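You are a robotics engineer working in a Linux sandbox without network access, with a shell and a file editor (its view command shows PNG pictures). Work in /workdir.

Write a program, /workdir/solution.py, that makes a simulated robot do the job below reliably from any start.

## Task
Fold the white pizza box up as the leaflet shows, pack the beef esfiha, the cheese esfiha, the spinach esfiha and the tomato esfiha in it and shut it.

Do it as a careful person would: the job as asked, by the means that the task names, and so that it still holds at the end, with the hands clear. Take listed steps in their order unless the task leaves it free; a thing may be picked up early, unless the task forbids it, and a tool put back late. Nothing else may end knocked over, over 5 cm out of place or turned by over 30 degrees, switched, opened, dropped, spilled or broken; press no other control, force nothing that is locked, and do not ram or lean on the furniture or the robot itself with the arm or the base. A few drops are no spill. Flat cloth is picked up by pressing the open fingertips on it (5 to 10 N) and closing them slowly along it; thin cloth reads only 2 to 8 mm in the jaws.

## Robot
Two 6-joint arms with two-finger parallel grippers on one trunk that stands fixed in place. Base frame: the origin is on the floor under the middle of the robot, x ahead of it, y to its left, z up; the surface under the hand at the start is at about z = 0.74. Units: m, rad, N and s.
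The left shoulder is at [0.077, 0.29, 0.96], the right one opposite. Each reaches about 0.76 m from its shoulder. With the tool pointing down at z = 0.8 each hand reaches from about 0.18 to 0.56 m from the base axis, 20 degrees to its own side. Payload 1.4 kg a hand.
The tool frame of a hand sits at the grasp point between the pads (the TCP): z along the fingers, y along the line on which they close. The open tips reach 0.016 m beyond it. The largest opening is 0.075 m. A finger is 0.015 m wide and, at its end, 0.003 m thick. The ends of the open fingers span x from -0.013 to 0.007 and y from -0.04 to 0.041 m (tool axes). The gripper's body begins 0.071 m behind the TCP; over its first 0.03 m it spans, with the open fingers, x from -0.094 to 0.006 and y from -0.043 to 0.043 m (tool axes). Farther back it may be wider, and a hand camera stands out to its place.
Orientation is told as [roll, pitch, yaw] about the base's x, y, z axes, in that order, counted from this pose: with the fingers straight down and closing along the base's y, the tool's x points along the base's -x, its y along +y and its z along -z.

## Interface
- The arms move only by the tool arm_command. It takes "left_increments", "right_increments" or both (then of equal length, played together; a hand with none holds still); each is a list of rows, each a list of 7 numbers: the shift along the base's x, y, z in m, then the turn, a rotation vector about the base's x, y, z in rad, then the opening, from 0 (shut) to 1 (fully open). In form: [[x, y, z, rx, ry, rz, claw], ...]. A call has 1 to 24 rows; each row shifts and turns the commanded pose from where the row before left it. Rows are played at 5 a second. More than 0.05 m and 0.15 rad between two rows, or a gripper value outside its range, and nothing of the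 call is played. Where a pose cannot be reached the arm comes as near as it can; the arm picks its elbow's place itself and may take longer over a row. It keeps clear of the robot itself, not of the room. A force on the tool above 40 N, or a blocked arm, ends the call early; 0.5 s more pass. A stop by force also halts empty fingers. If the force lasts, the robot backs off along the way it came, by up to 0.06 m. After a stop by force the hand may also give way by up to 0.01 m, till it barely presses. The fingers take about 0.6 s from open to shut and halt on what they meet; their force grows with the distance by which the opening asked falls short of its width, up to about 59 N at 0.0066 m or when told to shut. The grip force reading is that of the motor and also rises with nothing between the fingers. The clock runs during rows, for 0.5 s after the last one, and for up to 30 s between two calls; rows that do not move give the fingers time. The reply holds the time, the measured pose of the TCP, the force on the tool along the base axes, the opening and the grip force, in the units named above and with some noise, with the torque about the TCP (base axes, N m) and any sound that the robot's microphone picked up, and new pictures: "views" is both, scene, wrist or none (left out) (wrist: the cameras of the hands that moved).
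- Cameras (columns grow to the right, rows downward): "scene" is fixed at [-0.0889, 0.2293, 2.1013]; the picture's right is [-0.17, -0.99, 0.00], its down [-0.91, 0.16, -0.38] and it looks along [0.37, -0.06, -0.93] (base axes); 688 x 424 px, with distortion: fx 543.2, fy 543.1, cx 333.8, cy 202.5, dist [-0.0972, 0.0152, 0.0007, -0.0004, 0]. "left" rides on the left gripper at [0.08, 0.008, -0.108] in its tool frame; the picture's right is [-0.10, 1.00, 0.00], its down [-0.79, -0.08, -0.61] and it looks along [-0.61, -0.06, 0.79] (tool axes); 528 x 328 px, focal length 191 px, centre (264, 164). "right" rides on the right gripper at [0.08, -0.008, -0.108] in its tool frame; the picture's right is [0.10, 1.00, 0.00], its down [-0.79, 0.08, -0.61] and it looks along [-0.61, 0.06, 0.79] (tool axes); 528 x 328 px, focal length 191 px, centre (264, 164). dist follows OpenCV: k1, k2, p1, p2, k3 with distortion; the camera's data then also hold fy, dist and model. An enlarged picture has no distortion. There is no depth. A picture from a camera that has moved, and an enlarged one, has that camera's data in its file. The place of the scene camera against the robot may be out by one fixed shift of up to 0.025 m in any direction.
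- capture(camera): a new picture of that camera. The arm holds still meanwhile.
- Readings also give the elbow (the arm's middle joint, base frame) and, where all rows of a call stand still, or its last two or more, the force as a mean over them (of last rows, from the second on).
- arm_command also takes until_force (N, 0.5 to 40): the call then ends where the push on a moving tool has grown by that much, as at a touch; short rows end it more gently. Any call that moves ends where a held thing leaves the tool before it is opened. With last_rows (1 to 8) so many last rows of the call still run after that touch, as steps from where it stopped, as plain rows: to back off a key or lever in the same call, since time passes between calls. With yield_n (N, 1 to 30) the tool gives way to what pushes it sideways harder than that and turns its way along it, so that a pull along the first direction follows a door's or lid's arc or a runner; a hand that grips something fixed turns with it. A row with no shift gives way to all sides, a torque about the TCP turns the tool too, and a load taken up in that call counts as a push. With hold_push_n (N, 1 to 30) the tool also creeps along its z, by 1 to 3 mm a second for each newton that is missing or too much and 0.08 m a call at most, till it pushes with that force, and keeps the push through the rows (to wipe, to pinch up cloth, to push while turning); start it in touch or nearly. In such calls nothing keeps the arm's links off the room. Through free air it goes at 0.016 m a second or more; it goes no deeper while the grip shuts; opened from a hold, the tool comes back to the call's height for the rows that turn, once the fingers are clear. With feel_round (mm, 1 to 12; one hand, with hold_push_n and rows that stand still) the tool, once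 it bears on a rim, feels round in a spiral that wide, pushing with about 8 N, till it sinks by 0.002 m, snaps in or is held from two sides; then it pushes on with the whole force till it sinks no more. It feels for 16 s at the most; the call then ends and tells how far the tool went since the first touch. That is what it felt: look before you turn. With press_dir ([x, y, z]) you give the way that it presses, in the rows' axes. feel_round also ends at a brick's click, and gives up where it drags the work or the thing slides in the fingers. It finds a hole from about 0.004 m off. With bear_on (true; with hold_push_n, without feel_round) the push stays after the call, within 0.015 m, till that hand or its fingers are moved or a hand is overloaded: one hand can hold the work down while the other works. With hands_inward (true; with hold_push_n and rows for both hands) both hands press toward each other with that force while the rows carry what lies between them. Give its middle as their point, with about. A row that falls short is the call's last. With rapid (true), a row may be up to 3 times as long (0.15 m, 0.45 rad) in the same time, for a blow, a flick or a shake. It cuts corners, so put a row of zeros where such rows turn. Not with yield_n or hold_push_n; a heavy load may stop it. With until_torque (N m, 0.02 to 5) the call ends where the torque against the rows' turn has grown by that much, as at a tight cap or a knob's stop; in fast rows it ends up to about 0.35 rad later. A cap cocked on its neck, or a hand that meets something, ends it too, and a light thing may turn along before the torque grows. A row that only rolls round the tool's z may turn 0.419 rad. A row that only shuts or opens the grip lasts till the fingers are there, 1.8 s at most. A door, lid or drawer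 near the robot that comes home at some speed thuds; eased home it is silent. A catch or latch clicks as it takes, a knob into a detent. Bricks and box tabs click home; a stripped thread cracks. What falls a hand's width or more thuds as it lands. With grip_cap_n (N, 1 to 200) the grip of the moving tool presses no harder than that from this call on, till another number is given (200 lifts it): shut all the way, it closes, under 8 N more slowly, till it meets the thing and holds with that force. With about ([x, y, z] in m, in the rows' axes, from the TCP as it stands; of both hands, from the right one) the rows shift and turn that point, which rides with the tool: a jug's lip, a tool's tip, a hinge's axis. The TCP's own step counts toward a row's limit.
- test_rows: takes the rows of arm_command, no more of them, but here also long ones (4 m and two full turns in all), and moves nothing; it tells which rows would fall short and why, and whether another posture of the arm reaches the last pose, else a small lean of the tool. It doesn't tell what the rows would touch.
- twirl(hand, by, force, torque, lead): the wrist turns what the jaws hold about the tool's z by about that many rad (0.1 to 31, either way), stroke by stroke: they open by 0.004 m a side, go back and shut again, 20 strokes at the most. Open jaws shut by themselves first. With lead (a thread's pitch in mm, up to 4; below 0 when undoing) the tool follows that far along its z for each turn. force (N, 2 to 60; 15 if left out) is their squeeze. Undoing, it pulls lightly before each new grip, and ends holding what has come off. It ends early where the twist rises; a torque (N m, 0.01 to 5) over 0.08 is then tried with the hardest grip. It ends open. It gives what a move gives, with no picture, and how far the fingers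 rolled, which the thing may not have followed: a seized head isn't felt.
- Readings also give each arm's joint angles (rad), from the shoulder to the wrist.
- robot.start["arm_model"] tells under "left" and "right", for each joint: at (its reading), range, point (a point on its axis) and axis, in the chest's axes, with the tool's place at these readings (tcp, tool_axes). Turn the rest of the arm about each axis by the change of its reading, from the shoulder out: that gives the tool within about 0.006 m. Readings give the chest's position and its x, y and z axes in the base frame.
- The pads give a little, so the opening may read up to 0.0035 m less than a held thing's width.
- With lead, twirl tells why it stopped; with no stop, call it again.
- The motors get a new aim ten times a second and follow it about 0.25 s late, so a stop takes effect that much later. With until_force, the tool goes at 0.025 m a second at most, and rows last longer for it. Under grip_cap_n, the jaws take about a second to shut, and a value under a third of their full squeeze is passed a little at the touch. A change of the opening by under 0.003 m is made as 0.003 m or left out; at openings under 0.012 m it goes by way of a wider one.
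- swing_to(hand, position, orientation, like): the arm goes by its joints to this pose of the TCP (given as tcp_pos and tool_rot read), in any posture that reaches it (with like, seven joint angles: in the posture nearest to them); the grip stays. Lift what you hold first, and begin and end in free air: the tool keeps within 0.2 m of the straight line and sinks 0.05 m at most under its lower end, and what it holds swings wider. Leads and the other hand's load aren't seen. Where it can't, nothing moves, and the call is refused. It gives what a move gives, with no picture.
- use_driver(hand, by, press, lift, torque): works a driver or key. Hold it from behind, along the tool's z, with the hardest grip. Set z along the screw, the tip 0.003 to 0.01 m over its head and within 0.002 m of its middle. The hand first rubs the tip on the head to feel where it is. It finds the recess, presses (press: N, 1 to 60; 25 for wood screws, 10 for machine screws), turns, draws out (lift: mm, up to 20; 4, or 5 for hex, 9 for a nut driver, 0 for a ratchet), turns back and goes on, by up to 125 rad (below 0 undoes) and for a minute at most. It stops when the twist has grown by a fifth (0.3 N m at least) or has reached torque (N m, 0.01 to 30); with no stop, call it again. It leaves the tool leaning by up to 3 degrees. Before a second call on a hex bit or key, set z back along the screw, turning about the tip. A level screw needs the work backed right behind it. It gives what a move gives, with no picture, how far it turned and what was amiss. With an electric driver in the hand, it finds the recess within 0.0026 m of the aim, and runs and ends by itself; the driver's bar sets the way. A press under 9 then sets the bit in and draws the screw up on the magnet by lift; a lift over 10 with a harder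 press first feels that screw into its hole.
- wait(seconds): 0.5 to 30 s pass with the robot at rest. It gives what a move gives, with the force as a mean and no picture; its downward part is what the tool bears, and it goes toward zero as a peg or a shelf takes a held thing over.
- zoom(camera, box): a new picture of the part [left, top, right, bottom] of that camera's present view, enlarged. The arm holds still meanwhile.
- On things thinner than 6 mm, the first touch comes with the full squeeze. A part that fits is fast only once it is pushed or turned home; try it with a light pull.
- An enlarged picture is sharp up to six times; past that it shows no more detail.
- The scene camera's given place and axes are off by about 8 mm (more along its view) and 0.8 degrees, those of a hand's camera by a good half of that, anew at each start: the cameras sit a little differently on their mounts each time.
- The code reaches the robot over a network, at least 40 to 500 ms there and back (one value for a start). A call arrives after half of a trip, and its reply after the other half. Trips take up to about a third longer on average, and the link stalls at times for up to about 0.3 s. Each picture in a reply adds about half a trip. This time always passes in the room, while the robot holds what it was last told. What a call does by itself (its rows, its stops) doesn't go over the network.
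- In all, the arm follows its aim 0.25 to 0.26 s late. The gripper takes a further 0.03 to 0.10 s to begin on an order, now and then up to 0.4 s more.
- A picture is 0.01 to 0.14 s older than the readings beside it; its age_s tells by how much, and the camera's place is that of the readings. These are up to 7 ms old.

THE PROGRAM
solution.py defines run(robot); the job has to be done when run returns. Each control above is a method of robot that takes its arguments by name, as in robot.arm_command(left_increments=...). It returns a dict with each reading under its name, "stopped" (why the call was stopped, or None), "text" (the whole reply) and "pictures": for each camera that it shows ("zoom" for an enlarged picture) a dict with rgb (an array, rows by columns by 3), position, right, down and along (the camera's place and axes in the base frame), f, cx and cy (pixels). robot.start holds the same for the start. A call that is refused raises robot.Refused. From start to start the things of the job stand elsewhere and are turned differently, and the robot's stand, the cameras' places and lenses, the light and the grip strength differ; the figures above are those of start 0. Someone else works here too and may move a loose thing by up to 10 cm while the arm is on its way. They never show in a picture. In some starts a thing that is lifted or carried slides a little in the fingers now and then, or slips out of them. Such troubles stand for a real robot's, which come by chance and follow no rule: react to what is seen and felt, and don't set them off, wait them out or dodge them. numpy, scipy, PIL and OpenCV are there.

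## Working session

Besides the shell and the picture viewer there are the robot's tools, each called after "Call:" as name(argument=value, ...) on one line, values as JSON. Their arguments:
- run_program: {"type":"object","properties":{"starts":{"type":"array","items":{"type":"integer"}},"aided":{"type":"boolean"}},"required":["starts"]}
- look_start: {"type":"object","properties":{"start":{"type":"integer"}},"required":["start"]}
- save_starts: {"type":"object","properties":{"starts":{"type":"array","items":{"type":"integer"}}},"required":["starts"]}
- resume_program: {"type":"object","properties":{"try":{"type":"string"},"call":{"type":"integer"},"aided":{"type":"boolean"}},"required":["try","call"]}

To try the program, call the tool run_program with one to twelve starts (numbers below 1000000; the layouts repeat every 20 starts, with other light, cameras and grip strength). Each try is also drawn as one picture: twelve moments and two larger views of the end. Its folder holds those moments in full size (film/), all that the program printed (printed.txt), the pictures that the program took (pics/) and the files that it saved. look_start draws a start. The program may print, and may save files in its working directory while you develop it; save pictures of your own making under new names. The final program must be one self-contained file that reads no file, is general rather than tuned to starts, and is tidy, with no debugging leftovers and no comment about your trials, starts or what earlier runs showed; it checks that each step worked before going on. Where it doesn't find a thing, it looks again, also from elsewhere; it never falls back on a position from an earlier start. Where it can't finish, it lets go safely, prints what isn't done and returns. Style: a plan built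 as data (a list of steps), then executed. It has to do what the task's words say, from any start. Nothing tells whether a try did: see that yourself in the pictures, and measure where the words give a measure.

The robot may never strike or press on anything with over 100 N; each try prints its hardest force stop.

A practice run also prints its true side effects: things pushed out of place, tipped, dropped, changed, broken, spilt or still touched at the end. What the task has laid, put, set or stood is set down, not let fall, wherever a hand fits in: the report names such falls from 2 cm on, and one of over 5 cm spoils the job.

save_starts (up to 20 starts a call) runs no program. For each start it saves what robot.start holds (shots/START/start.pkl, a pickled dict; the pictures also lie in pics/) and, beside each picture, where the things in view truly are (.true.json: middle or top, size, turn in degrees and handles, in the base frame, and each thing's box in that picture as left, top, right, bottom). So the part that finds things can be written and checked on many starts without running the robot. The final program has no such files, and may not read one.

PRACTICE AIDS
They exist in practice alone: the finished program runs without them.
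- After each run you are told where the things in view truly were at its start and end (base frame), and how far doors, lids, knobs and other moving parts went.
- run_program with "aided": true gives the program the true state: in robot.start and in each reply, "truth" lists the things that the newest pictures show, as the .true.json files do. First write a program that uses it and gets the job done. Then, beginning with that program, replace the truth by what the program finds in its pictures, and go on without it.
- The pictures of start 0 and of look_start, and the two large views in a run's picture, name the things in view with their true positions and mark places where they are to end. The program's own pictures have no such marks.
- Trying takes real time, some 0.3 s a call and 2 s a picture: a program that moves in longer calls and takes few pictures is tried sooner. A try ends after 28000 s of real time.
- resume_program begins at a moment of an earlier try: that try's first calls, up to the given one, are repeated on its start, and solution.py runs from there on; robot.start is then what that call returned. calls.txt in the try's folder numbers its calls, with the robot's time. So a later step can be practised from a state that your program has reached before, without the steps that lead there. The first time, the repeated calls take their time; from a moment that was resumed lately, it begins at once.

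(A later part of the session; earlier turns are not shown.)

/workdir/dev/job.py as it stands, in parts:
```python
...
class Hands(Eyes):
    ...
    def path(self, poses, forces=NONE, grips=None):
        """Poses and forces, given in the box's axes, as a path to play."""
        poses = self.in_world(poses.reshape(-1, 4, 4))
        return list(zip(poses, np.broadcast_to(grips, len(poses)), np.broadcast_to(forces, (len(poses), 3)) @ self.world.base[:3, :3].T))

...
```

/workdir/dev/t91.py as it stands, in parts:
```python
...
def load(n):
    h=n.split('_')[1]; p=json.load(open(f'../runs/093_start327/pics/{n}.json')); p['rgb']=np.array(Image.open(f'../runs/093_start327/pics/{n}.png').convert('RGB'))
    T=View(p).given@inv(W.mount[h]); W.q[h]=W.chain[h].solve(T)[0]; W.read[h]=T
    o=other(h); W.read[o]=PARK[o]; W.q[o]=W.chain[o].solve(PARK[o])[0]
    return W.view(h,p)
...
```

```bash
cd /workdir; cat dev/steps.py
```

```text
from job import *

# words: what the step is called. action, part: the method that does it, and what on.
# folds: the angles at which a try may leave them; the last is the aim. slack: how far short of its aim the first fold may stay.
# home: where the box best stands for the step (x, y, yaw).
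Step = namedtuple('Step', 'words action part folds slack home')
WALLS, LID = (.37, .13, -3), (.365, .1, 0)
UPRIGHT = 0, 22, 45, 68, 110, 89
# Stages follow each other; the steps of one stage may go in any order.
# They keep the leaflet's order, except that the wings are folded while the lid still lies on the table:
# on a raised lid a hand has no room to bend them far enough to stay.
PLAN = [
    [Step(f'raise the {words} side wall', 'raise_side', (name,), {name: UPRIGHT}, 6, WALLS) for words, name in (('far', 'sideF'), ('near', 'sideN'))],
    [Step(f'fold in the {words} ear', 'fold_ear', (name,), {name: UPRIGHT}, 5, WALLS)
     for words, name in (('far front', 'fearF'), ('far back', 'bearF'), ('near front', 'fearN'), ('near back', 'bearN'))],
    [Step('roll the front wall over the ears', 'roll_front', (),
          dict(inner=(0, 0, 1, 4, 28, 57, 70, 60, 98), top=(0, 0, 1, 20, 48, 52, 25, 60, 81), front=(0, 20, 43, 50, 52, 52, 52, 75, 90)), 14, WALLS)],
    [Step(f'fold in the {words} wing', 'crease_wing', (name,), {name: UPRIGHT}, 4, LID) for words, name in (('far', 'wingF'), ('near', 'wingN'))],
    [Step('raise the back wall and the lid', 'raise_lid', (), dict(back=(0, 12, 25, 35), lid=(0, 0, 2, 9)), 12, LID)],
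    [Step('fold in the flap', 'crease_flap', (), dict(flap=(0, 0, 22, 45, 68, 68, 68, 68), back=(8, 22, 30, 26, 4, 14, 36, 26)), 12, LID)],
    [Step(f'pack the {name} esfiha', 'pack', (name,), {}, 0, LID) for name in FILLINGS],
    [Step('shut the lid', 'shut', (),
          dict(lid=(9, 9, 15, 30, 45, 58, 78, 78, 86, 86, 94), back=(15, 35, 45, 47, 52, 58, 86, 86, 87, 87, 88),
               flap=(68, 68, 68, 68, 68, 72, 68, -7, 88, 88, 86), wingN=(90,) * 8 + (-7, 90, 90), wingF=(90,) * 8 + (90, -7, 90)), 11, LID)],
    [Step('press the lid down', 'press_lid', (), dict(lid=(86, 94), back=(87, 88)), 3.5, LID)],
]
EASY, MOST_TRIES = 1.7, 12


class Worker(Job):
    """Takes the steps of the plan: makes room for each, does it, and looks whether it is done."""

    def done(self, step, tries=0):
        if step.action == 'pack':
            return self.in_box(*step.part) and (step.part[0] in self.set_down or tries > 2)
        short = [angles[-1] - self.world.angles[name] for name, angles in step.folds.items()]
        return short[0] < step.slack + min(3 * max(tries - 1, 0), 6) and max(short) < 40

    def cost(self, step, base):
        """How hard a step is with the box at this place."""
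        here, self.world.base = self.world.base, base
        cost = next(getattr(self, step.action)(*step.part))
        self.world.base = here
        return cost

    def room(self, places):
        """How much room the card has at these places: to the stands, the robot, the table's edge and the tray."""
        card = card_cloud(np.eye(4), self.world.angles)[::17]
        pts = apply(places, card)
        x, high = pts[..., 0], card[:, 2] > .025
        return np.min([self.far - .008 - x.max(-1), x[..., high].min(-1, initial=1) - .18,
                       np.minimum(x.mean(-1), places[..., 0, 3]) - self.near - .05, self.off_tray(pts[..., ~high, :]).min(-1) - .015], 0)

    def make_room(self, step, cost):
        """Slides the box to a place where a step is easier, if there is one: near its home, but not where it has kept failing."""
        W = self.world
        g = grid(np.arange(.29, .54, .01), np.arange(.02, .3, .015), np.arange(-21, 22, 7))
        places, here = box_pose(g[:, 0], g[:, 1], g[:, 2] * DEG), vec(*W.base[:2, 3], rotvec(W.base[:3, :3])[2] / DEG)

        def apart(place):
            return (((g - place) / (.03, .06, 12)) ** 2).sum(1)
        odds = np.where(self.room(places) > 0, apart(step.home) + 9 * (self.failures > 2) * np.exp(-2 * apart(here)), np.inf)
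        best, least = (cost - .4, None), min(self.room(W.base), 0) - .003
        for _ in range(14):
            i = odds.argmin()
            if best[0] < EASY - .4 or odds[i] == np.inf:
                break
            odds += 3 * np.exp(-2 * apart(g[i]))
            odds[i] = np.inf
            if self.room(W.base @ self.way_to(places[i])).min() > least:
                cost = self.cost(step, places[i])
                self.trace('place', None, None, (np.round(g[i] * (1000, 1000, 1)), round(cost, 1)))
                if cost < best[0]:
                    best = min(best, (cost + max(next(self.slide(places[i])) - 1.5, 0), places[i]), key=lambda place: place[0])
        if best[1] is not None:
            self.do(self.slide(best[1]))
            self.survey()

    def do(self, action):
        if next(action) > HOPELESS / 2:
            raise Trouble('the hands cannot get at it')
        next(action, None)

    def attempt(self, step, cost):
        W, caution = self.world, 0
        before = {name: W.angles[name] for name in step.folds}
        try:
            if cost > EASY and self.standing():
                self.make_room(step, cost)
            self.do(getattr(self, step.action)(*step.part))
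            W.doubt(**{name: (angles[-1], 7) for name, angles in step.folds.items()})
        except Trouble as trouble:
            print(f'While trying to {step.words}: {trouble}.')
            caution = (W.caution + .004) * isinstance(trouble, OutOfReach)
            self.back_off()
            W.doubt(.01, 3, **{k: (None, 10) for name in step.folds for k in lineage(name)})
        W.caution = 0
        guesses = [before] + [dict(zip(step.folds, angles)) for angles in zip(*step.folds.values())]
        self.survey(guesses)
        if step.folds and not self.done(step):
            self.survey(guesses, 1 + self.failures % 3)
        W.caution = caution

    def prepare(self):
        self.find_blank()
        self.learn_arm('left')
        self.find_stands()
        self.learn_arm('right')
        self.find_tray()
        self.find_edge()

    def take(self, stage):
        tries = {step.words: 0 for step in stage}
        while todo := [step for step in stage if not self.done(step, tries[step.words])]:
            costs = []
            while len(costs) < len(todo) and min(costs, default=np.inf) > EASY:
                costs.append(self.cost(todo[len(costs)], self.world.base))
            step = todo[np.round(costs, 1).argmin()]
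            self.failures = tries[step.words]
            if self.failures == MOST_TRIES:
                raise Trouble(f'{MOST_TRIES} tries to {step.words} have failed')
            self.attempt(step, min(costs) + 2 * (self.failures in (3, 6, 9)))
            tries[step.words] += 1
            self.failures = 0
```

```bash
cd /workdir; sed -n 5,14p runs/096_start327/brief.txt | cut -c1-220; echo; sed -n 20,32p runs/096_start407/brief.txt | cut -c1-220; echo; grep -n -B8 -A3 "^ *161\b" runs/096_start327/trace.txt | cut -c1-200 | head -40
```

```text
124 box [367. 217.  -1.] [-12.4   3.1   0.4] bearF=-13(+0) sideF=87(+0) fearF=-13(+0)
== raise the near side wall 1.1 @124 230s
124 plan ('left', [1.07, 2.11], array([-25.,   0.,   5.,  15.]), array([ 10.3, -57.9])) 
160 box [369. 219.  -1.] [-11.5   5.5   0.6] bearN=-15(-3) sideN=87(-1) fearN=-15(+1)
== fold in the far front ear 1.1 @160 313s
160 plan ('left', [1.14, 30.0], array([  0.,   0.,  20., 164.]), array([ -56. , -169.7])) 
MOVED 161 spinach esf [-20. -39.   0.]
172 pinched l [  86.9 -137.6   27.7] F [ 3. -1.  1.] 2.1 fearF=7 [-10.3   5.    0.3]
183 box [376. 219.  -2.] [-11.3   5.1   0.6] fearF=88(+1)
== fold in the far back ear 0.2 @183 380s

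229 box [373. 218.  -2.] [-10.6   5.2   0.6] fearN=90(-1)
== fold in the near back ear 0.1 @229 514s
229 plan ('left', [0.1, 30.0], array([  1.,   0., -10., 164.]), array([   5.9, -126. ])) 
241 pinched l [-106.2  124.1   27.8] F [ 1. -1.  3.] 2.0 bearN=-25 sideN=89 [-12.4   5.4   0.6]
256 box [373. 217.  -2.] [-11.3   4.7   0.6] bearN=90(+2)
== roll the front wall over the ears 0.6 @256 622s
256 plan (0.5591798332371403, array([-20.,   1.,   5.,  15.,  20.]), array([ 0.9, 40.5])) 
MOVED 288 spinach esf [ -8. -23.   0.]
MOVED 289 spinach esf [ -4. -13.   0.]
STOP 300 stopped in row 1 (right hand): the held thing left the tool; the commanded pose is now the
STOP 301 stopped in row 1 (right hand): the held thing left the tool; the commanded pose is now the
STOP 302 stopped in row 1 (right hand): the held thing left the tool; the commanded pose is now the
STOP 304 stopped in row 1 (right hand): the held thing left the tool; the commanded pose is now the
```

```bash
cd /workdir; cat dev/devrig.py | head -120; sed -n 158,164p runs/096_start327/calls.txt | cut -c1-250; sed -n 285,291p runs/096_start407/calls.txt | cut -c1-250
```

```text
from devlib import *
from steps import *
import pickle, os, time
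np.set_printoptions(linewidth=200, suppress=True, precision=1, legacy='1.25')
class DevRig(Worker):
    mute=('prise','felt','in','rise','roll','down','carry','tuck','home','twisted','over','see','locate','tips','place')
    cheat=loud=False
    def __init__(self, robot, resume=None):
        self.log=[]; self.spent={}; self.n=0; self.known={}; self.out=open('trace.txt','w'); self.brief=open('brief.txt','w')
        if resume:
            d=pickle.load(open(resume,'rb'))
            class Fake: start=d['start']
            Job.__init__(self,Fake); self.robot=robot; self.start=d['start']
            for k,v in d['world'].items(): setattr(self.world,k,v)
            W=self.world
            if len(W.x)>STATES: k=np.r_[:60,66:len(W.x)]; W.x,W.P=W.x[k],W.P[np.ix_(k,k)]
            for k,v in d['rig'].items():
                if k not in('mute','things','carrying','loud'): setattr(self,k,v)
            if 'left_tcp_pos' in robot.start: self.last=robot.start; self.world.note(robot.start)
        else:
            Job.__init__(self,robot); self.start=robot.start
        self.reply=robot.start; self.t0=time.time()
    def p(self,*a,quiet=False):
        print(*a,file=self.out,flush=True)
        if not quiet: print(*a,file=self.brief,flush=True)
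        if str(a[0]).startswith(('GAVE','TIME')) or self.loud and not quiet: print(*a)
    def mark(self,name):
        w={k:v for k,v in vars(self.world).items() if k not in('chain',)}
        r={k:v for k,v in vars(self).items() if k not in('brief','spent','robot','world','log','start','out','reply','last','t0')}
        pickle.dump(dict(start=self.start,world=w,rig=r),open(f'state_{self.n}.pkl','wb')); self.p(f'== {name} @{self.n} {time.time()-self.t0:.0f}s')
    def call(self,name,**kw):
        W=self.world
        before=dict(x=W.x.copy(),P=W.P.astype('f4'),base=W.base.copy(),angles=dict(W.angles),seen_at=dict(W.seen_at)) if name in('capture','zoom') else None
        t=time.time(); r=Job.call(self,name,**kw); self.n+=1; self.spent[name]=self.spent.get(name,0)+time.time()-t
        self.log.append((self.n,name,{k:v for k,v in kw.items() if 'incr' not in k},{k:v for k,v in r.items() if k!='pictures'},before,r.get('pictures'),{h:a.copy() for h,a in self.aim.items()}))
        self.reply=r
        if r.get('stopped'): self.p('STOP',self.n,r['stopped'][:90])
        for line in r['text'].split('\n'):
            if any(w in line.lower() for w in('sound','click','thud','heard','out of reach')): self.p('HEARD',self.n,line.replace('hand out of reach, approached as far as the arm can','')[:100],quiet='reach' in line)
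        for k,x in things(r).items():
            if 'esfiha' in k or k=='white pizza box':
                c=vec(*x['centre']); d=c-self.known.get(k,c); self.known[k]=c
                if np.linalg.norm(d)>.012: self.p('MOVED',self.n,k[:11],np.round(d*1000),quiet=bool(self.carrying))
        return r
    def tip(self,h,point=TIP):
        return apply(inv(self.world.base)@self.tool(h),point)*1000+[0,0,1.5]
    def angs(self):
        old=getattr(self,'_angs',{}); new=true_angles(self.reply); ch={k:a for k,a in new.items() if abs(a-old.get(k,0))>1}
        self._angs={**old,**ch}; return ' '.join('%s=%d'%(k,round(a)) for k,a in ch.items())
    def off(self):
        B=true_box(self.reply); W=self.world
        return '' if B is None else np.r_[(W.base-B)[:2,3]*1000,np.degrees(rotvec(W.base[:3,:3]@B[:3,:3].T)[2])]
    def trace(self,tag,h,point,extra):
        q=tag in self.mute
        if tag=='food': extra=' '.join('%s%s'%(k[0],np.round((p-self.known.get(k+' esfiha',p))[:2]*1000)) for k,p in self.food.items())
        if tag=='table': extra='%.3f %.3f'%extra
        if h is None: self.p(self.n,tag,extra,self.off() if tag in('see','locate') else '',quiet=q); return
        self.p(self.n,tag,h[0],self.tip(h,point),'F',np.round(self.world.base[:3,:3].T@self.last[h+'_force']),extra,self.angs(),self.off(),quiet=q)
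    def survey(self,*a):
        r=Worker.survey(self,*a); W=self.world
        old=getattr(self,'_told',{}); T=true_angles(self.reply) or W.angles
        self.p(self.n,'box',np.round(np.r_[W.base[:2,3]*1000,np.degrees(rotvec(W.base[:3,:3])[2])]),self.off(),' '.join('%s=%d(%+d)'%(k,round(a),round(W.angles[k]-a)) for k,a in T.items() if abs(a-old.get(k,0))>2 or abs(W.angles[k]-a)>6)); self._told={**old,**T}
        if self.cheat: sync(self)
        return r
    def attempt(self,step,cost):
        self.mark(f'{step.words} {cost:.1f}'); Worker.attempt(self,step,cost)
    def go_on(self,first=None,last=99):
        try:
            if first is None: self.prepare()
            for stage in PLAN[first or 0:last]: self.take(stage)
            self.mark('end')
        except Trouble as e: self.p('GAVE UP',e)
        finally: self.save()
    def back_off(self):
        import sys; self.p(self.n,'BACK OFF',str(sys.exc_info()[1])[:80]); Worker.back_off(self)
    def save(self):
        self.p('TIME %.0f cpu %.0f sim %.0f'%(time.time()-self.t0,time.process_time(),self.last['time_s']),{k:round(v) for k,v in self.spent.items()})
        pickle.dump(self.log,open('log.pkl','wb'))
def sync(A):
    B=true_box(A.reply)
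    if B is not None: A.world.base=B
    A.world.angles.update(true_angles(A.reply))
def resumed(robot,run,n=None):
    import glob
    files=glob.glob(f'/workdir/runs/{run:03d}_*/state_{n if n else "*"}.pkl'); q=np.r_[robot.start['left_joint angles'],robot.start['right_joint angles']]
    def far(f):
        w=pickle.load(open(f,'rb'))['world']['q']; return np.abs(np.r_[w['left'],w['right']]-q[JOINTS+[7+j for j in JOINTS]]).max()
    f=min(files,key=far); A=DevRig(robot,resume=f); A.p('from',f,round(far(f),3)); A.angs(); return A
158 257.9 s arm_command
159 258.9 s wait
160 258.9 s capture
161 269.3 s arm_command
162 272.9 s arm_command
163 273.9 s wait
164 274.0 s capture
285 494.8 s arm_command
286 495.7 s arm_command
287 498.3 s arm_command
288 499.3 s arm_command
289 500.2 s arm_command
290 501.2 s arm_command
291 502.2 s arm_command
```

```bash
cd /workdir/dev; cat > /tmp/chk.py <<'E'
import pickle,sys,numpy as np
sys.path.insert(0,'/workdir/dev')
np.set_printoptions(precision=3,suppress=True)
for run,ns in (('096_start327',range(160,163)),('096_start407',range(286,291))):
    L=pickle.load(open(f'/workdir/runs/{run}/log.pkl','rb'))
    for e in L:
        if e[0] in ns:
            r=e[3]; t=[x for x in r.get('truth',[]) if 'spinach' in str(x.get('name',''))] if isinstance(r.get('truth'),list) else None
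            print(run,e[0],e[1],r.get('left_tcp_pos'),r.get('right_tcp_pos'),t and t[0].get('centre'))
E
python3 /tmp/chk.py; cd ..; grep -n "near side\|BACK OFF\|plan\|box \[" runs/096_start364/brief.txt | head -24 | cut -c1-200;  grep -n "near side\|BACK OFF\|plan\|box \[\|== " runs/096_start212/brief.txt | head -34 | cut -c1-200
```

```text
096_start327 160 capture None None [0.376, -0.081, 0.752]
096_start327 161 arm_command [0.3619, 0.2852, 0.9409] [0.3169, 0.0507, 0.7839] [0.356, -0.12, 0.752]
096_start327 162 arm_command [0.4772, 0.0712, 0.8352] [0.317, 0.0508, 0.7839] [0.356, -0.12, 0.752]
096_start407 286 arm_command [0.3839, 0.2583, 0.7566] [0.401, 0.16, 0.8612] [0.376, -0.081, 0.752]
096_start407 287 arm_command [0.3841, 0.2596, 0.7563] [0.3974, -0.0138, 0.8397] [0.376, -0.081, 0.752]
096_start407 288 arm_command [0.3841, 0.2595, 0.7563] [0.3758, -0.0388, 0.8007] [0.368, -0.104, 0.752]
096_start407 289 arm_command [0.3841, 0.2595, 0.7563] [0.3764, 0.0134, 0.8026] [0.364, -0.117, 0.752]
096_start407 290 arm_command [0.3842, 0.2587, 0.7564] [0.3789, 0.0572, 0.8342] [0.364, -0.117, 0.752]
4:91 plan ('left', [0.67, 30.0], array([-25.,   0.,  15., -15.]), array([-2.8, -0.9])) 
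5:133 box [304. 221. -23.] [0.1 5.9 0.9] sideF=87(+0) bearF=-15(+0) fearF=-15(+0)
6:== raise the near side wall 6.6 @133 270s
7:133 plan (0.0, 'left', 'sideF', array([0., 0., 0.])) 
10:146 box [361. 187.  -1.] [0.9 7.5 0.7] 
11:146 plan ('left', [1.03, 1.97], array([50.,  0.,  5., 15.]), array([-10.1,   5.1])) 
12:163 BACK OFF a pose is out of reach
13:173 box [362. 187.  -1.] [0.6 6.7 0.3] 
14:177 box [360. 187.  -0.] [-1.   7.   0.5] 
15:== raise the near side wall 1.1 @177 364s
16:177 plan ('left', [1.16, 2.75], array([25.,  0.,  5., 15.]), array([ 10.5, -27.7])) 
17:194 BACK OFF a pose is out of reach
18:203 box [363. 185.  -1.] [-0.6  6.7  0.3] 
19:208 box [364. 184.  -0.] [0.2 5.8 0.5] 
20:== raise the near side wall 1.5 @208 436s
21:208 plan ('left', [1.61, 3.04], array([50.,  0.,  5., 15.]), array([ -4.5, -27.8])) 
22:225 BACK OFF a pose is out of reach
23:234 box [364. 182.  -1.] [-0.4  4.8 -0.1] 
24:238 box [364. 185.  -0.] [-0.5  8.6  0.4] 
25:== raise the near side wall 3.6 @238 499s
26:238 plan (1.03, 'left', 'sideF', array([  0.,   0., -20.])) 
29:250 box [370. 242.  -6.] [0.5 6.2 0. ] 
30:250 plan ('left', [1.54, 30.0], array([ 0.,  0.,  5., 15.]), array([ -4.9, -57. ])) 
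31:288 box [371. 241.  -8.] [ 0.6  4.2 -0.2] bearN=-13(+0) sideN=87(+3) fearN=-13(+0)
3:== raise the far side wall 0.5 @82 153s
4:82 plan ('left', [0.53, 30.0], array([-25.,   1.,   5., -15.]), array([-7.5,  5.4])) 
5:121 box [469. 233.  15.] [ 1.  -6.6 -1.1] sideF=86(+0) bearF=-10(-4) fearF=-10(-7)
6:== raise the near side wall 2.0 @121 262s
7:121 plan (0.0, 'left', 'sideF', array([1., 0., 0.])) 
10:133 box [404. 141.   0.] [-0.5 -4.8 -1.1] fearF=-10(-6)
11:133 plan ('right', [3.66, 1.42], array([ 25.,   0.,  27., -15.]), array([5., 0.])) 
12:133 BACK OFF no clear way for the hands
13:146 box [403. 142.   0.] [-1.9 -4.  -1.1] 
14:150 box [403. 142.   0.] [-1.7 -3.7 -0.9] 
15:== raise the near side wall 1.4 @150 381s
16:150 plan ('right', [3.97, 1.79], array([ 25.,   0.,  27., -15.]), array([5., 0.])) 
17:150 BACK OFF no clear way for the hands
18:159 box [404. 143.   0.] [-0.5 -2.6 -1. ] fearF=-10(-6)
19:164 box [404. 140.   0.] [-0.4 -5.7 -1.1] 
20:== raise the near side wall 1.4 @164 450s
21:164 plan ('right', [3.65, 1.56], array([-50.,   0.,  22., -15.]), array([ 8.1, -4.5])) 
23:188 box [405. 142.   0.] [-0.  -3.6 -0.9] bearN=-13(+3) sideN=87(+3) fearN=-13(+0) fearF=-10(-7)
24:== fold in the far front ear 1.4 @188 526s
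25:188 plan ('left', [1.44, 30.0], array([  0.,   0.,  20., 164.]), array([ -50.2, -177. ])) 
26:188 BACK OFF no clear way for the hands
27:197 box [405. 142.   0.] [ 0.2 -3.6 -1. ] 
28:205 box [404. 139.   0.] [-0.2 -6.4 -1. ] 
29:== fold in the far back ear 0.0 @205 577s
30:205 plan ('left', [0.05, 30.0], array([  1.,   0., -10., 164.]), array([  -0., -125.])) 
32:229 box [405. 140.   0.] [ 0.1 -5.4 -1. ] bearF=90(-2)
33:== fold in the far front ear 1.4 @229 672s
34:229 plan ('left', [1.6, 30.0], array([  0.,   0.,  20., 164.]), array([ -50.2, -177.1])) 
35:229 BACK OFF no clear way for the hands
36:238 box [405. 141.   0.] [ 0.8 -4.6 -0.9] 
37:242 box [403. 139.   0.] [-1.9 -6.8 -1. ] 
38:== fold in the near front ear 0.6 @242 736s
39:242 plan ('left', [0.6, 29.48], array([  0., -12., -10., 158.]), array([  56.7, -174.5])) 
41:265 box [403. 140.   0.] [-1.4 -5.4 -1.2] fearN=91(-4)
```

```bash
cd /workdir; cat dev/rig.py
```

```text
from find import *

FLEX = vec(.06, .06, .06, .5, .5, .5) * DEG
FELL_SHORT = re.compile(r'(left|right) hand out of reach.*?row (\d+).*?short by ([\d.]+) m')
PARK = {'left': pose(down(20), [.27, .45, .98]), 'right': pose(down(-20), [.27, -.42, .96])}


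class Trouble(Exception):
    pass


class OutOfReach(Trouble):
    pass


class Rig:
    """Moves the hands to true poses and keeps the world model up to date."""

    def __init__(self, robot):
        self.robot, self.last = robot, robot.start
        self.world = World(robot.start)
        self.aim = {h: read_pose(robot.start, h) for h in HANDS}
        self.goal = {h: self.aim[h].copy() for h in HANDS}
        self.grip = dict.fromkeys(HANDS, WIDE)
        self.push = dict.fromkeys(HANDS, vec(0, 0, 0))
        self.near, self.far, self.tray, self.food = 0, 1, None, {}
        self.holding, self.carrying, self.clicks, self.failures = {}, (), 0, 0

    def call(self, name, **kw):
        try:
            reply = getattr(self.robot, name)(**kw)
        except self.robot.Refused as refusal:
            raise Trouble(str(refusal)) from refusal
        if 'left_tcp_pos' in reply:
            self.last = reply
            self.world.note(reply)
        self.clicks += str(reply.get('heard')).count('click')
        return reply

    def command(self, h, T, force):
        ch = self.world.chain[h]
        return ch.forward(np.clip(pressing(self.world, h, ch.solve(T)[0], force), *(ch.range + (.015, -.015)).T))

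    def play(self, paths, step=.03, turn=.12, carrying=False, slack=.009, **kw):
        """paths: hand -> list of (true pose, opening or None, force), played together. slack: how far a hand may fall short."""
        rows, leg_of, start = {h: [] for h in paths}, [], dict(self.aim)
        for k, points in enumerate(zip(*paths.values())):
            legs = {}
            for h, (T, grip, force) in zip(paths, points):
                aim, grip = self.command(h, T, vec(*force)), self.grip[h] if grip is None else grip
                legs[h] = aim[:3, 3] - self.aim[h][:3, 3], rotvec(aim[:3, :3] @ self.aim[h][:3, :3].T), self.grip[h], grip
                self.aim[h], self.goal[h], self.grip[h], self.push[h] = aim, T, grip, vec(*force)
            n = int(max(max(np.linalg.norm(s) / step, np.linalg.norm(r) / turn) for s, r, _, _ in legs.values())) + 1
            leg_of += [k] * n
            for h, (s, r, g0, g1) in legs.items():
                rows[h] += [[*(s / n).tolist(), *(r / n).tolist(), float(np.clip((g0 + (g1 - g0) * (i + 1) / n) / WIDE, 0, 1))] for i in range(n)]
        for i in range(0, len(leg_of), 24):
            reply = self.call('arm_command', **{h + '_increments': r[i:i + 24] for h, r in rows.items()}, **kw)
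            short = {h: (i + int(k), float(m)) for h, k, m in FELL_SHORT.findall(reply['text'])}
            if why := reply['stopped']:
                at = re.search(r'row (\d+)', why)
                at = min(i + (int(at[1]) - 1 if at else 23), len(leg_of) - 1)
                for h in HANDS:
                    self.aim[h], self.goal[h] = self.world.read[h], self.world.tool(h)
                    self.push[h], self.grip[h] = NONE, rows[h][at][6] * WIDE if h in rows else self.grip[h]
                if carrying or 'left the tool' not in why:
                    raise Trouble(why)
                return self.play({h: path[leg_of[at]:] for h, path in paths.items()}, step, turn, **kw)
            if any(m + np.linalg.norm(np.sum(rows[h][k:i + 24] + [[0] * 7], 0)[:3]) > slack for h, (k, m) in short.items()):
                for h in rows:
                    played = np.array(rows[h][:min(short.values())[0]])
                    played[-1, :6] *= max(1 - short.get(h, (0, 0))[1] / (np.linalg.norm(played[-1, :3]) + 1e-6), 0)
                    self.aim[h], self.goal[h] = reduce(nudged, played, start[h]), self.world.tool(h)
                    self.grip[h] = played[-1, 6] * WIDE
                raise OutOfReach('a pose is out of reach')

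    def go(self, h, T, grip=None, force=NONE, **kw):
        self.play({h: [(T, grip, force)]}, **kw)

    def tool(self, h):
        """The true pose of a tool, with the bending of the links under its load."""
        ch, T = self.world.chain[h], self.world.tool(h)
        J = ch.jacobian(ch.solve(T)[0], apply(T, TIP))
        bend = -J @ (FLEX * (self.push[h] @ J[:3]))
        return placed(rot(bend[3:]) @ T[:3, :3], TIP, apply(T, TIP) + bend[:3])

    def heading(self, h, at):
        to = at - self.world.chain[h].points[0]
        return np.degrees(np.arctan2(to[1], to[0]))

    def stance(self, h, T=None, grip=None, force=NONE):
        return Stance(self.world, h, self.goal[h] if T is None else T, self.grip[h] if grip is None else grip, force=force)

    def others(self, leave=()):
        """Points on the leaflets' stands, the tray's rim and the esfihas."""
        pts = [grid([self.far + .02], np.arange(-.3, .7, .012), np.arange(TABLE + .008, 1.02, .012))]
        pts += [apply(self.tray, TRAY_RIM)] if self.tray is not None else []
        return np.vstack(pts + [at + FOOD_POINTS for name, at in self.food.items() if name not in leave])

    def off_tray(self, pts):
        """How far points lie outside the tray."""
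        return np.ones(pts.shape[:-1]) if self.tray is None else (np.abs(apply(inv(self.tray), pts)[..., :2]) - TRAY).max(-1)

    def cloud(self, *states, leave=()):
        """What stands up from the table: the card as it is and in these other states, and the other things."""
        W = self.world
        pts = np.vstack([card_cloud(W.base, {**W.angles, **state}, leave) for state in ({},) + states] + [self.others(leave)])
        return cKDTree(pts[pts[:, 2] > TABLE + 2 * CARD])

    def route(self, h, start, T, grip, arm, margin):
        """Poses that lead from start to T (up, over by the joints, down), or None.
        They pass the other arm by this margin, or no closer than they begin or end."""
        ch, cloud = self.world.chain[h], self.cloud()
        ends = []
        for end in (start, T):
            home = unit((ch.points[0] - end[:3, 3]) * (1, 1, 0))
            steps = [(0, 0)] + [(up, back) for up in (.03, .065, .11, .17, .25) for back in (0, .3, .7)]
            shifts = np.array([up * (UP + back * home) for up, back in steps])
            S = Stance(self.world, h, moved(end, np.linspace(0, shifts, 9)), grip)
            room, things = np.stack([S.own, S.gap_to_arm(arm)], -1), S.gap_to_things(cloud, tips=-1)
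            if end is T and room[0, 0].min() < -.006:
                return None
            free = (room.min(0) > np.minimum(room[0, 0], (.003, margin)) - .003).all(-1)
            free[0] = things[0, 0] > .02
            cost = np.linalg.norm(shifts, axis=1) + vec(*steps)[:, 1] * .1 + np.clip(min(things[0, 0], .01) - things.min(0), 0, 1) * 30
            ends.append([(S.q[-1, i], cost[i], room[-1, i]) for i in np.flatnonzero(free)])
        park = ch.solve(PARK[h])[0]
        ways = [(ca + cb + .3 * len(via), [qa] + via + [qb], np.minimum(ra, rb)) for qa, ca, ra in ends[0] for qb, cb, rb in ends[1] for via in ([], [park])]
        best = np.inf, None
        for cost, stops, room in sorted(ways, key=lambda way: way[0])[:120]:
            if cost > best[0]:
                break
            q = np.vstack([np.linspace(p, r, int((np.abs(r - p) / (.07, .07, .1, .13, .13, .14)).max()) + 2)[1:] for p, r in zip(stops, stops[1:])])
            S = Stance(self.world, h, None, grip, np.r_[stops[:1], q])
            gaps = vec(S.body.min(), S.gap_to_arm(arm).min())
            if (gaps > np.minimum(room, (.005, margin)) - .003).all():
                things = S.gap_to_things(cloud, tips=-1).min()
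                cost += squeeze(max(gaps.min(), 0), .035) * .4 + squeeze(things, .02)
                if things > .003 and cost < best[0]:
                    best = cost, list(S.T) + [T]
        return best[1]

    def travel(self, **targets):
        """Takes hands to (pose, opening), one after the other, parking one or both in between where they would meet."""
        parks = [[]] + [[(h, (PARK[h], None)) for h in hands] for hands in (HANDS[:1], HANDS[1:], HANDS, HANDS[::-1])]
        orders = [park + list(targets.items())[::order] for park in parks for order in (1, -1)[:len(targets)]]
        for margin, moves in product((.025, .012, .004), orders):
            at, grips, paths = dict(self.goal), dict(self.grip), []
            for h, (T, grip) in moves:
                grip = grips[h] if grip is None else grip
                path = self.route(h, at[h], T, max(grips[h], grip), self.stance(other(h), at[other(h)], grips[other(h)]), margin)
                if path is None or self.push[h].any():
                    break
                paths.append({h: [(p, grip if i else None, NONE) for i, p in enumerate(path)]})
                at[h], grips[h] = T, grip
            else:
                for path in paths:
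                    self.play(path, step=.049, turn=.149)
                return
        raise Trouble('no clear way for the hands')

    def back_off(self):
        """Sets down what is carried, lets go, and draws the hands back."""
        for h in sorted(HANDS, key=lambda h: h in self.holding):
            pressed_down = self.holding.pop(h, [NONE])[0][2] < 0
            if self.carrying and .04 < self.last[h + '_opening'] < .062:
                place = min(self.carrying, key=lambda T: np.linalg.norm((T - self.goal[h])[:2, 3]))
                with suppress(Trouble):
                    self.play({h: [(moved(place, UP * z), None, NONE) for z in (max((self.goal[h] - place)[2, 3], 0), .004, 0)]})
            T, grip = self.tool(h), min(max(self.grip[h], self.last[h + '_opening'] + .012, .025), WIDE)
            ways = moved(T, vec(UP * .015 - T[:3, 2] * .035, UP * .04, (.02, 0, .035))[int(pressed_down):])
            with suppress(Trouble):
                self.play({h: [(T, None, NONE)] * 2 + [(T, grip, NONE)] * 4})
            with suppress(Trouble):
                self.go(h, ways[np.minimum(self.stance(h, ways).own, .01).argmax()], grip_cap_n=200)
        self.carrying = ()
        with suppress(Trouble):
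            self.settle()

    def settle(self):
        """Lets the hands come to rest. An idle hand's aim is drawn toward its reading, so that the two don't drift apart."""
        self.call('wait', seconds=.5)
        for h in HANDS:
            read, aim = self.world.read[h], self.aim[h]
            off = np.r_[(read - aim)[:3, 3], rotvec(read[:3, :3] @ aim[:3, :3].T)]
            if not self.push[h].any():
                self.aim[h] = nudged(aim, off * np.clip(np.linalg.norm(off * (1, 1, 1, .2, .2, .2)) / .008, .2, 1))

    def picture(self, h):
        self.settle()
        return self.world.view(h, self.call('capture', camera=h)['pictures'][h])

    def in_world(self, T):
        """Poses given in the box's axes (z from the table) as poses in the base frame."""
        return moved(self.world.base, -UP * CARD / 2) @ T
```

```bash
cd /workdir/dev; cat > /tmp/chk.py <<'E'
import pickle,sys,numpy as np
sys.path.insert(0,'/workdir/dev')
np.set_printoptions(precision=3,suppress=True)
for run,ns in (('096_start327',range(155,164)),('096_start407',range(284,293))):
    L=pickle.load(open(f'/workdir/runs/{run}/log.pkl','rb'))
    for e in L:
        if e[0] in ns:
            r=e[3]; t=[x for x in r.get('truth',[]) if 'spinach' in str(x.get('name',''))] if isinstance(r.get('truth'),list) else None
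            print(run[-3:],e[0],e[1],r.get('time_s'),r.get('left_tcp_pos'),r.get('right_tcp_pos'),r.get('right_tool_rot'),r.get('right_force'),t and t[0].get('centre'))
E
python3 /tmp/chk.py; cd ..; grep -n "food\|tray" runs/096_start327/trace.txt runs/096_start407/trace.txt | cut -c1-200 | head; grep -n "MOVED.*esf" runs/09[3-6]_*/brief.txt | cut -c1-120 | head -40
```

```text
327 155 arm_command 247.8 [0.291, 0.1896, 0.8289] [0.3827, 0.1464, 0.7553] [0.523, -0.277, 0.347] [0.2, -1.7, 26.0] [0.376, -0.081, 0.752]
327 156 arm_command 249.2 [0.2911, 0.1896, 0.8289] [0.3903, 0.1534, 0.7799] [0.545, -0.314, 0.34] [5.9, 5.6, -2.1] [0.376, -0.081, 0.752]
327 157 arm_command 254.3 [0.2912, 0.1895, 0.829] [0.2757, -0.4301, 0.9582] [-0.002, -0.04, -0.391] [2.3, -1.4, 0.9] [0.376, -0.081, 0.752]
327 158 arm_command 257.9 [0.3616, 0.285, 0.9408] [0.2757, -0.43, 0.9581] [-0.002, -0.04, -0.393] [0.4, -0.2, -1.0] [0.376, -0.081, 0.752]
327 159 wait 258.9 [0.3617, 0.285, 0.9408] [0.2757, -0.43, 0.9581] [-0.002, -0.04, -0.393] [0.7, -0.5, 0.3] [0.376, -0.081, 0.752]
327 160 capture None None None None None [0.376, -0.081, 0.752]
327 161 arm_command 269.3 [0.3619, 0.2852, 0.9409] [0.3169, 0.0507, 0.7839] [-0.4, -0.51, 1.747] [-1.8, -1.7, 0.8] [0.356, -0.12, 0.752]
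327 162 arm_command 272.9 [0.4772, 0.0712, 0.8352] [0.317, 0.0508, 0.7839] [-0.4, -0.51, 1.747] [-1.1, -0.4, 0.3] [0.356, -0.12, 0.752]
327 163 wait 273.9 [0.477, 0.0712, 0.8351] [0.317, 0.0508, 0.7839] [-0.4, -0.51, 1.747] [-1.0, -1.7, 0.9] [0.356, -0.12, 0.752]
407 284 arm_command 493.8 [0.384, 0.2585, 0.7565] [0.3988, 0.1002, 0.856] [0.682, -0.227, -0.194] [-4.5, -5.8, -1.5] [0.376, -0.081, 0.752]
407 285 arm_command 494.8 [0.3834, 0.2588, 0.7563] [0.4002, 0.1254, 0.8615] [0.56, -0.246, -0.174] [-6.5, -6.2, -0.3] [0.376, -0.081, 0.752]
407 286 arm_command 495.7 [0.3839, 0.2583, 0.7566] [0.401, 0.16, 0.8612] [0.416, -0.265, -0.141] [-5.0, -7.8, -1.5] [0.376, -0.081, 0.752]
407 287 arm_command 498.3 [0.3841, 0.2596, 0.7563] [0.3974, -0.0138, 0.8397] [0.747, -0.234, -0.225] [2.9, 1.7, -1.5] [0.376, -0.081, 0.752]
407 288 arm_command 499.3 [0.3841, 0.2595, 0.7563] [0.3758, -0.0388, 0.8007] [0.588, -0.325, -0.237] [2.2, 0.5, -0.2] [0.368, -0.104, 0.752]
407 289 arm_command 500.2 [0.3841, 0.2595, 0.7563] [0.3764, 0.0134, 0.8026] [0.594, -0.331, -0.234] [-2.8, -2.0, 0.5] [0.364, -0.117, 0.752]
407 290 arm_command 501.2 [0.3842, 0.2587, 0.7564] [0.3789, 0.0572, 0.8342] [0.618, -0.328, -0.239] [-2.0, -2.6, -0.7] [0.364, -0.117, 0.752]
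407 291 arm_command 502.2 [0.3836, 0.2587, 0.7564] [0.3778, 0.1014, 0.8435] [0.586, -0.331, -0.225] [-3.0, -5.6, 0.8] [0.364, -0.117, 0.752]
407 292 arm_command 503.0 [0.3844, 0.2574, 0.7567] [0.3773, 0.1147, 0.8395] [0.551, -0.337, -0.22] [-2.7, -7.0, 1.7] [0.364, -0.117, 0.752]
runs/096_start327/trace.txt:14:74 food c[-8.  7.] s[-10.   5.] b[-9.  9.] t[-9.  4.] 
runs/096_start407/trace.txt:14:74 food c[-6.  6.] s[-9.  4.] b[-7.  9.] t[-8.  2.] 
runs/094_start324/brief.txt:38:MOVED 311 tomato esfi [-1. 12.  0.]
runs/094_start325/brief.txt:73:MOVED 601 cheese esfi [12.  4.  0.]
runs/094_start325/brief.txt:74:MOVED 601 spinach esf [-10. -11.   0.]
runs/094_start325/brief.txt:75:MOVED 601 tomato esfi [  9. -15.   0.]
runs/095_start205/brief.txt:74:MOVED 604 beef esfiha [-23.  25.   1.]
runs/095_start205/brief.txt:75:MOVED 604 cheese esfi [-1. 22.  1.]
runs/095_start205/brief.txt:76:MOVED 604 spinach esf [-26.   4.   1.]
runs/095_start324/brief.txt:86:MOVED 657 beef esfiha [ 14. -10.   0.]
runs/095_start324/brief.txt:87:MOVED 657 cheese esfi [ 32. -13.   0.]
runs/095_start324/brief.txt:88:MOVED 657 spinach esf [ 12. -28.   0.]
runs/095_start324/brief.txt:89:MOVED 657 tomato esfi [ 29. -32.   0.]
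runs/095_start344/brief.txt:90:MOVED 689 beef esfiha [ 20. -12.   0.]
runs/095_start344/brief.txt:91:MOVED 689 cheese esfi [ 38. -13.   0.]
runs/095_start344/brief.txt:92:MOVED 689 spinach esf [ 16. -30.   0.]
runs/095_start344/brief.txt:93:MOVED 689 tomato esfi [ 34. -33.   0.]
runs/095_start363/brief.txt:77:MOVED 611 beef esfiha [-41.   9.   1.]
runs/095_start363/brief.txt:78:MOVED 611 cheese esfi [-21.   6.   0.]
runs/095_start363/brief.txt:79:MOVED 611 spinach esf [-44. -11.   1.]
runs/095_start363/brief.txt:80:MOVED 611 tomato esfi [-24. -14.   1.]
runs/095_start364/brief.txt:58:MOVED 451 cheese esfi [-10. -29.   0.]
runs/095_start364/brief.txt:103:MOVED 763 beef esfiha [ 18. -15.   1.]
runs/095_start364/brief.txt:104:MOVED 763 cheese esfi [ 38. -16.   1.]
runs/095_start364/brief.txt:105:MOVED 763 spinach esf [ 14. -33.   0.]
runs/095_start364/brief.txt:106:MOVED 763 tomato esfi [ 35. -36.   0.]
runs/096_start327/brief.txt:11:MOVED 161 spinach esf [-20. -39.   0.]
runs/096_start407/brief.txt:27:MOVED 288 spinach esf [ -8. -23.   0.]
runs/096_start407/brief.txt:28:MOVED 289 spinach esf [ -4. -13.   0.]
```

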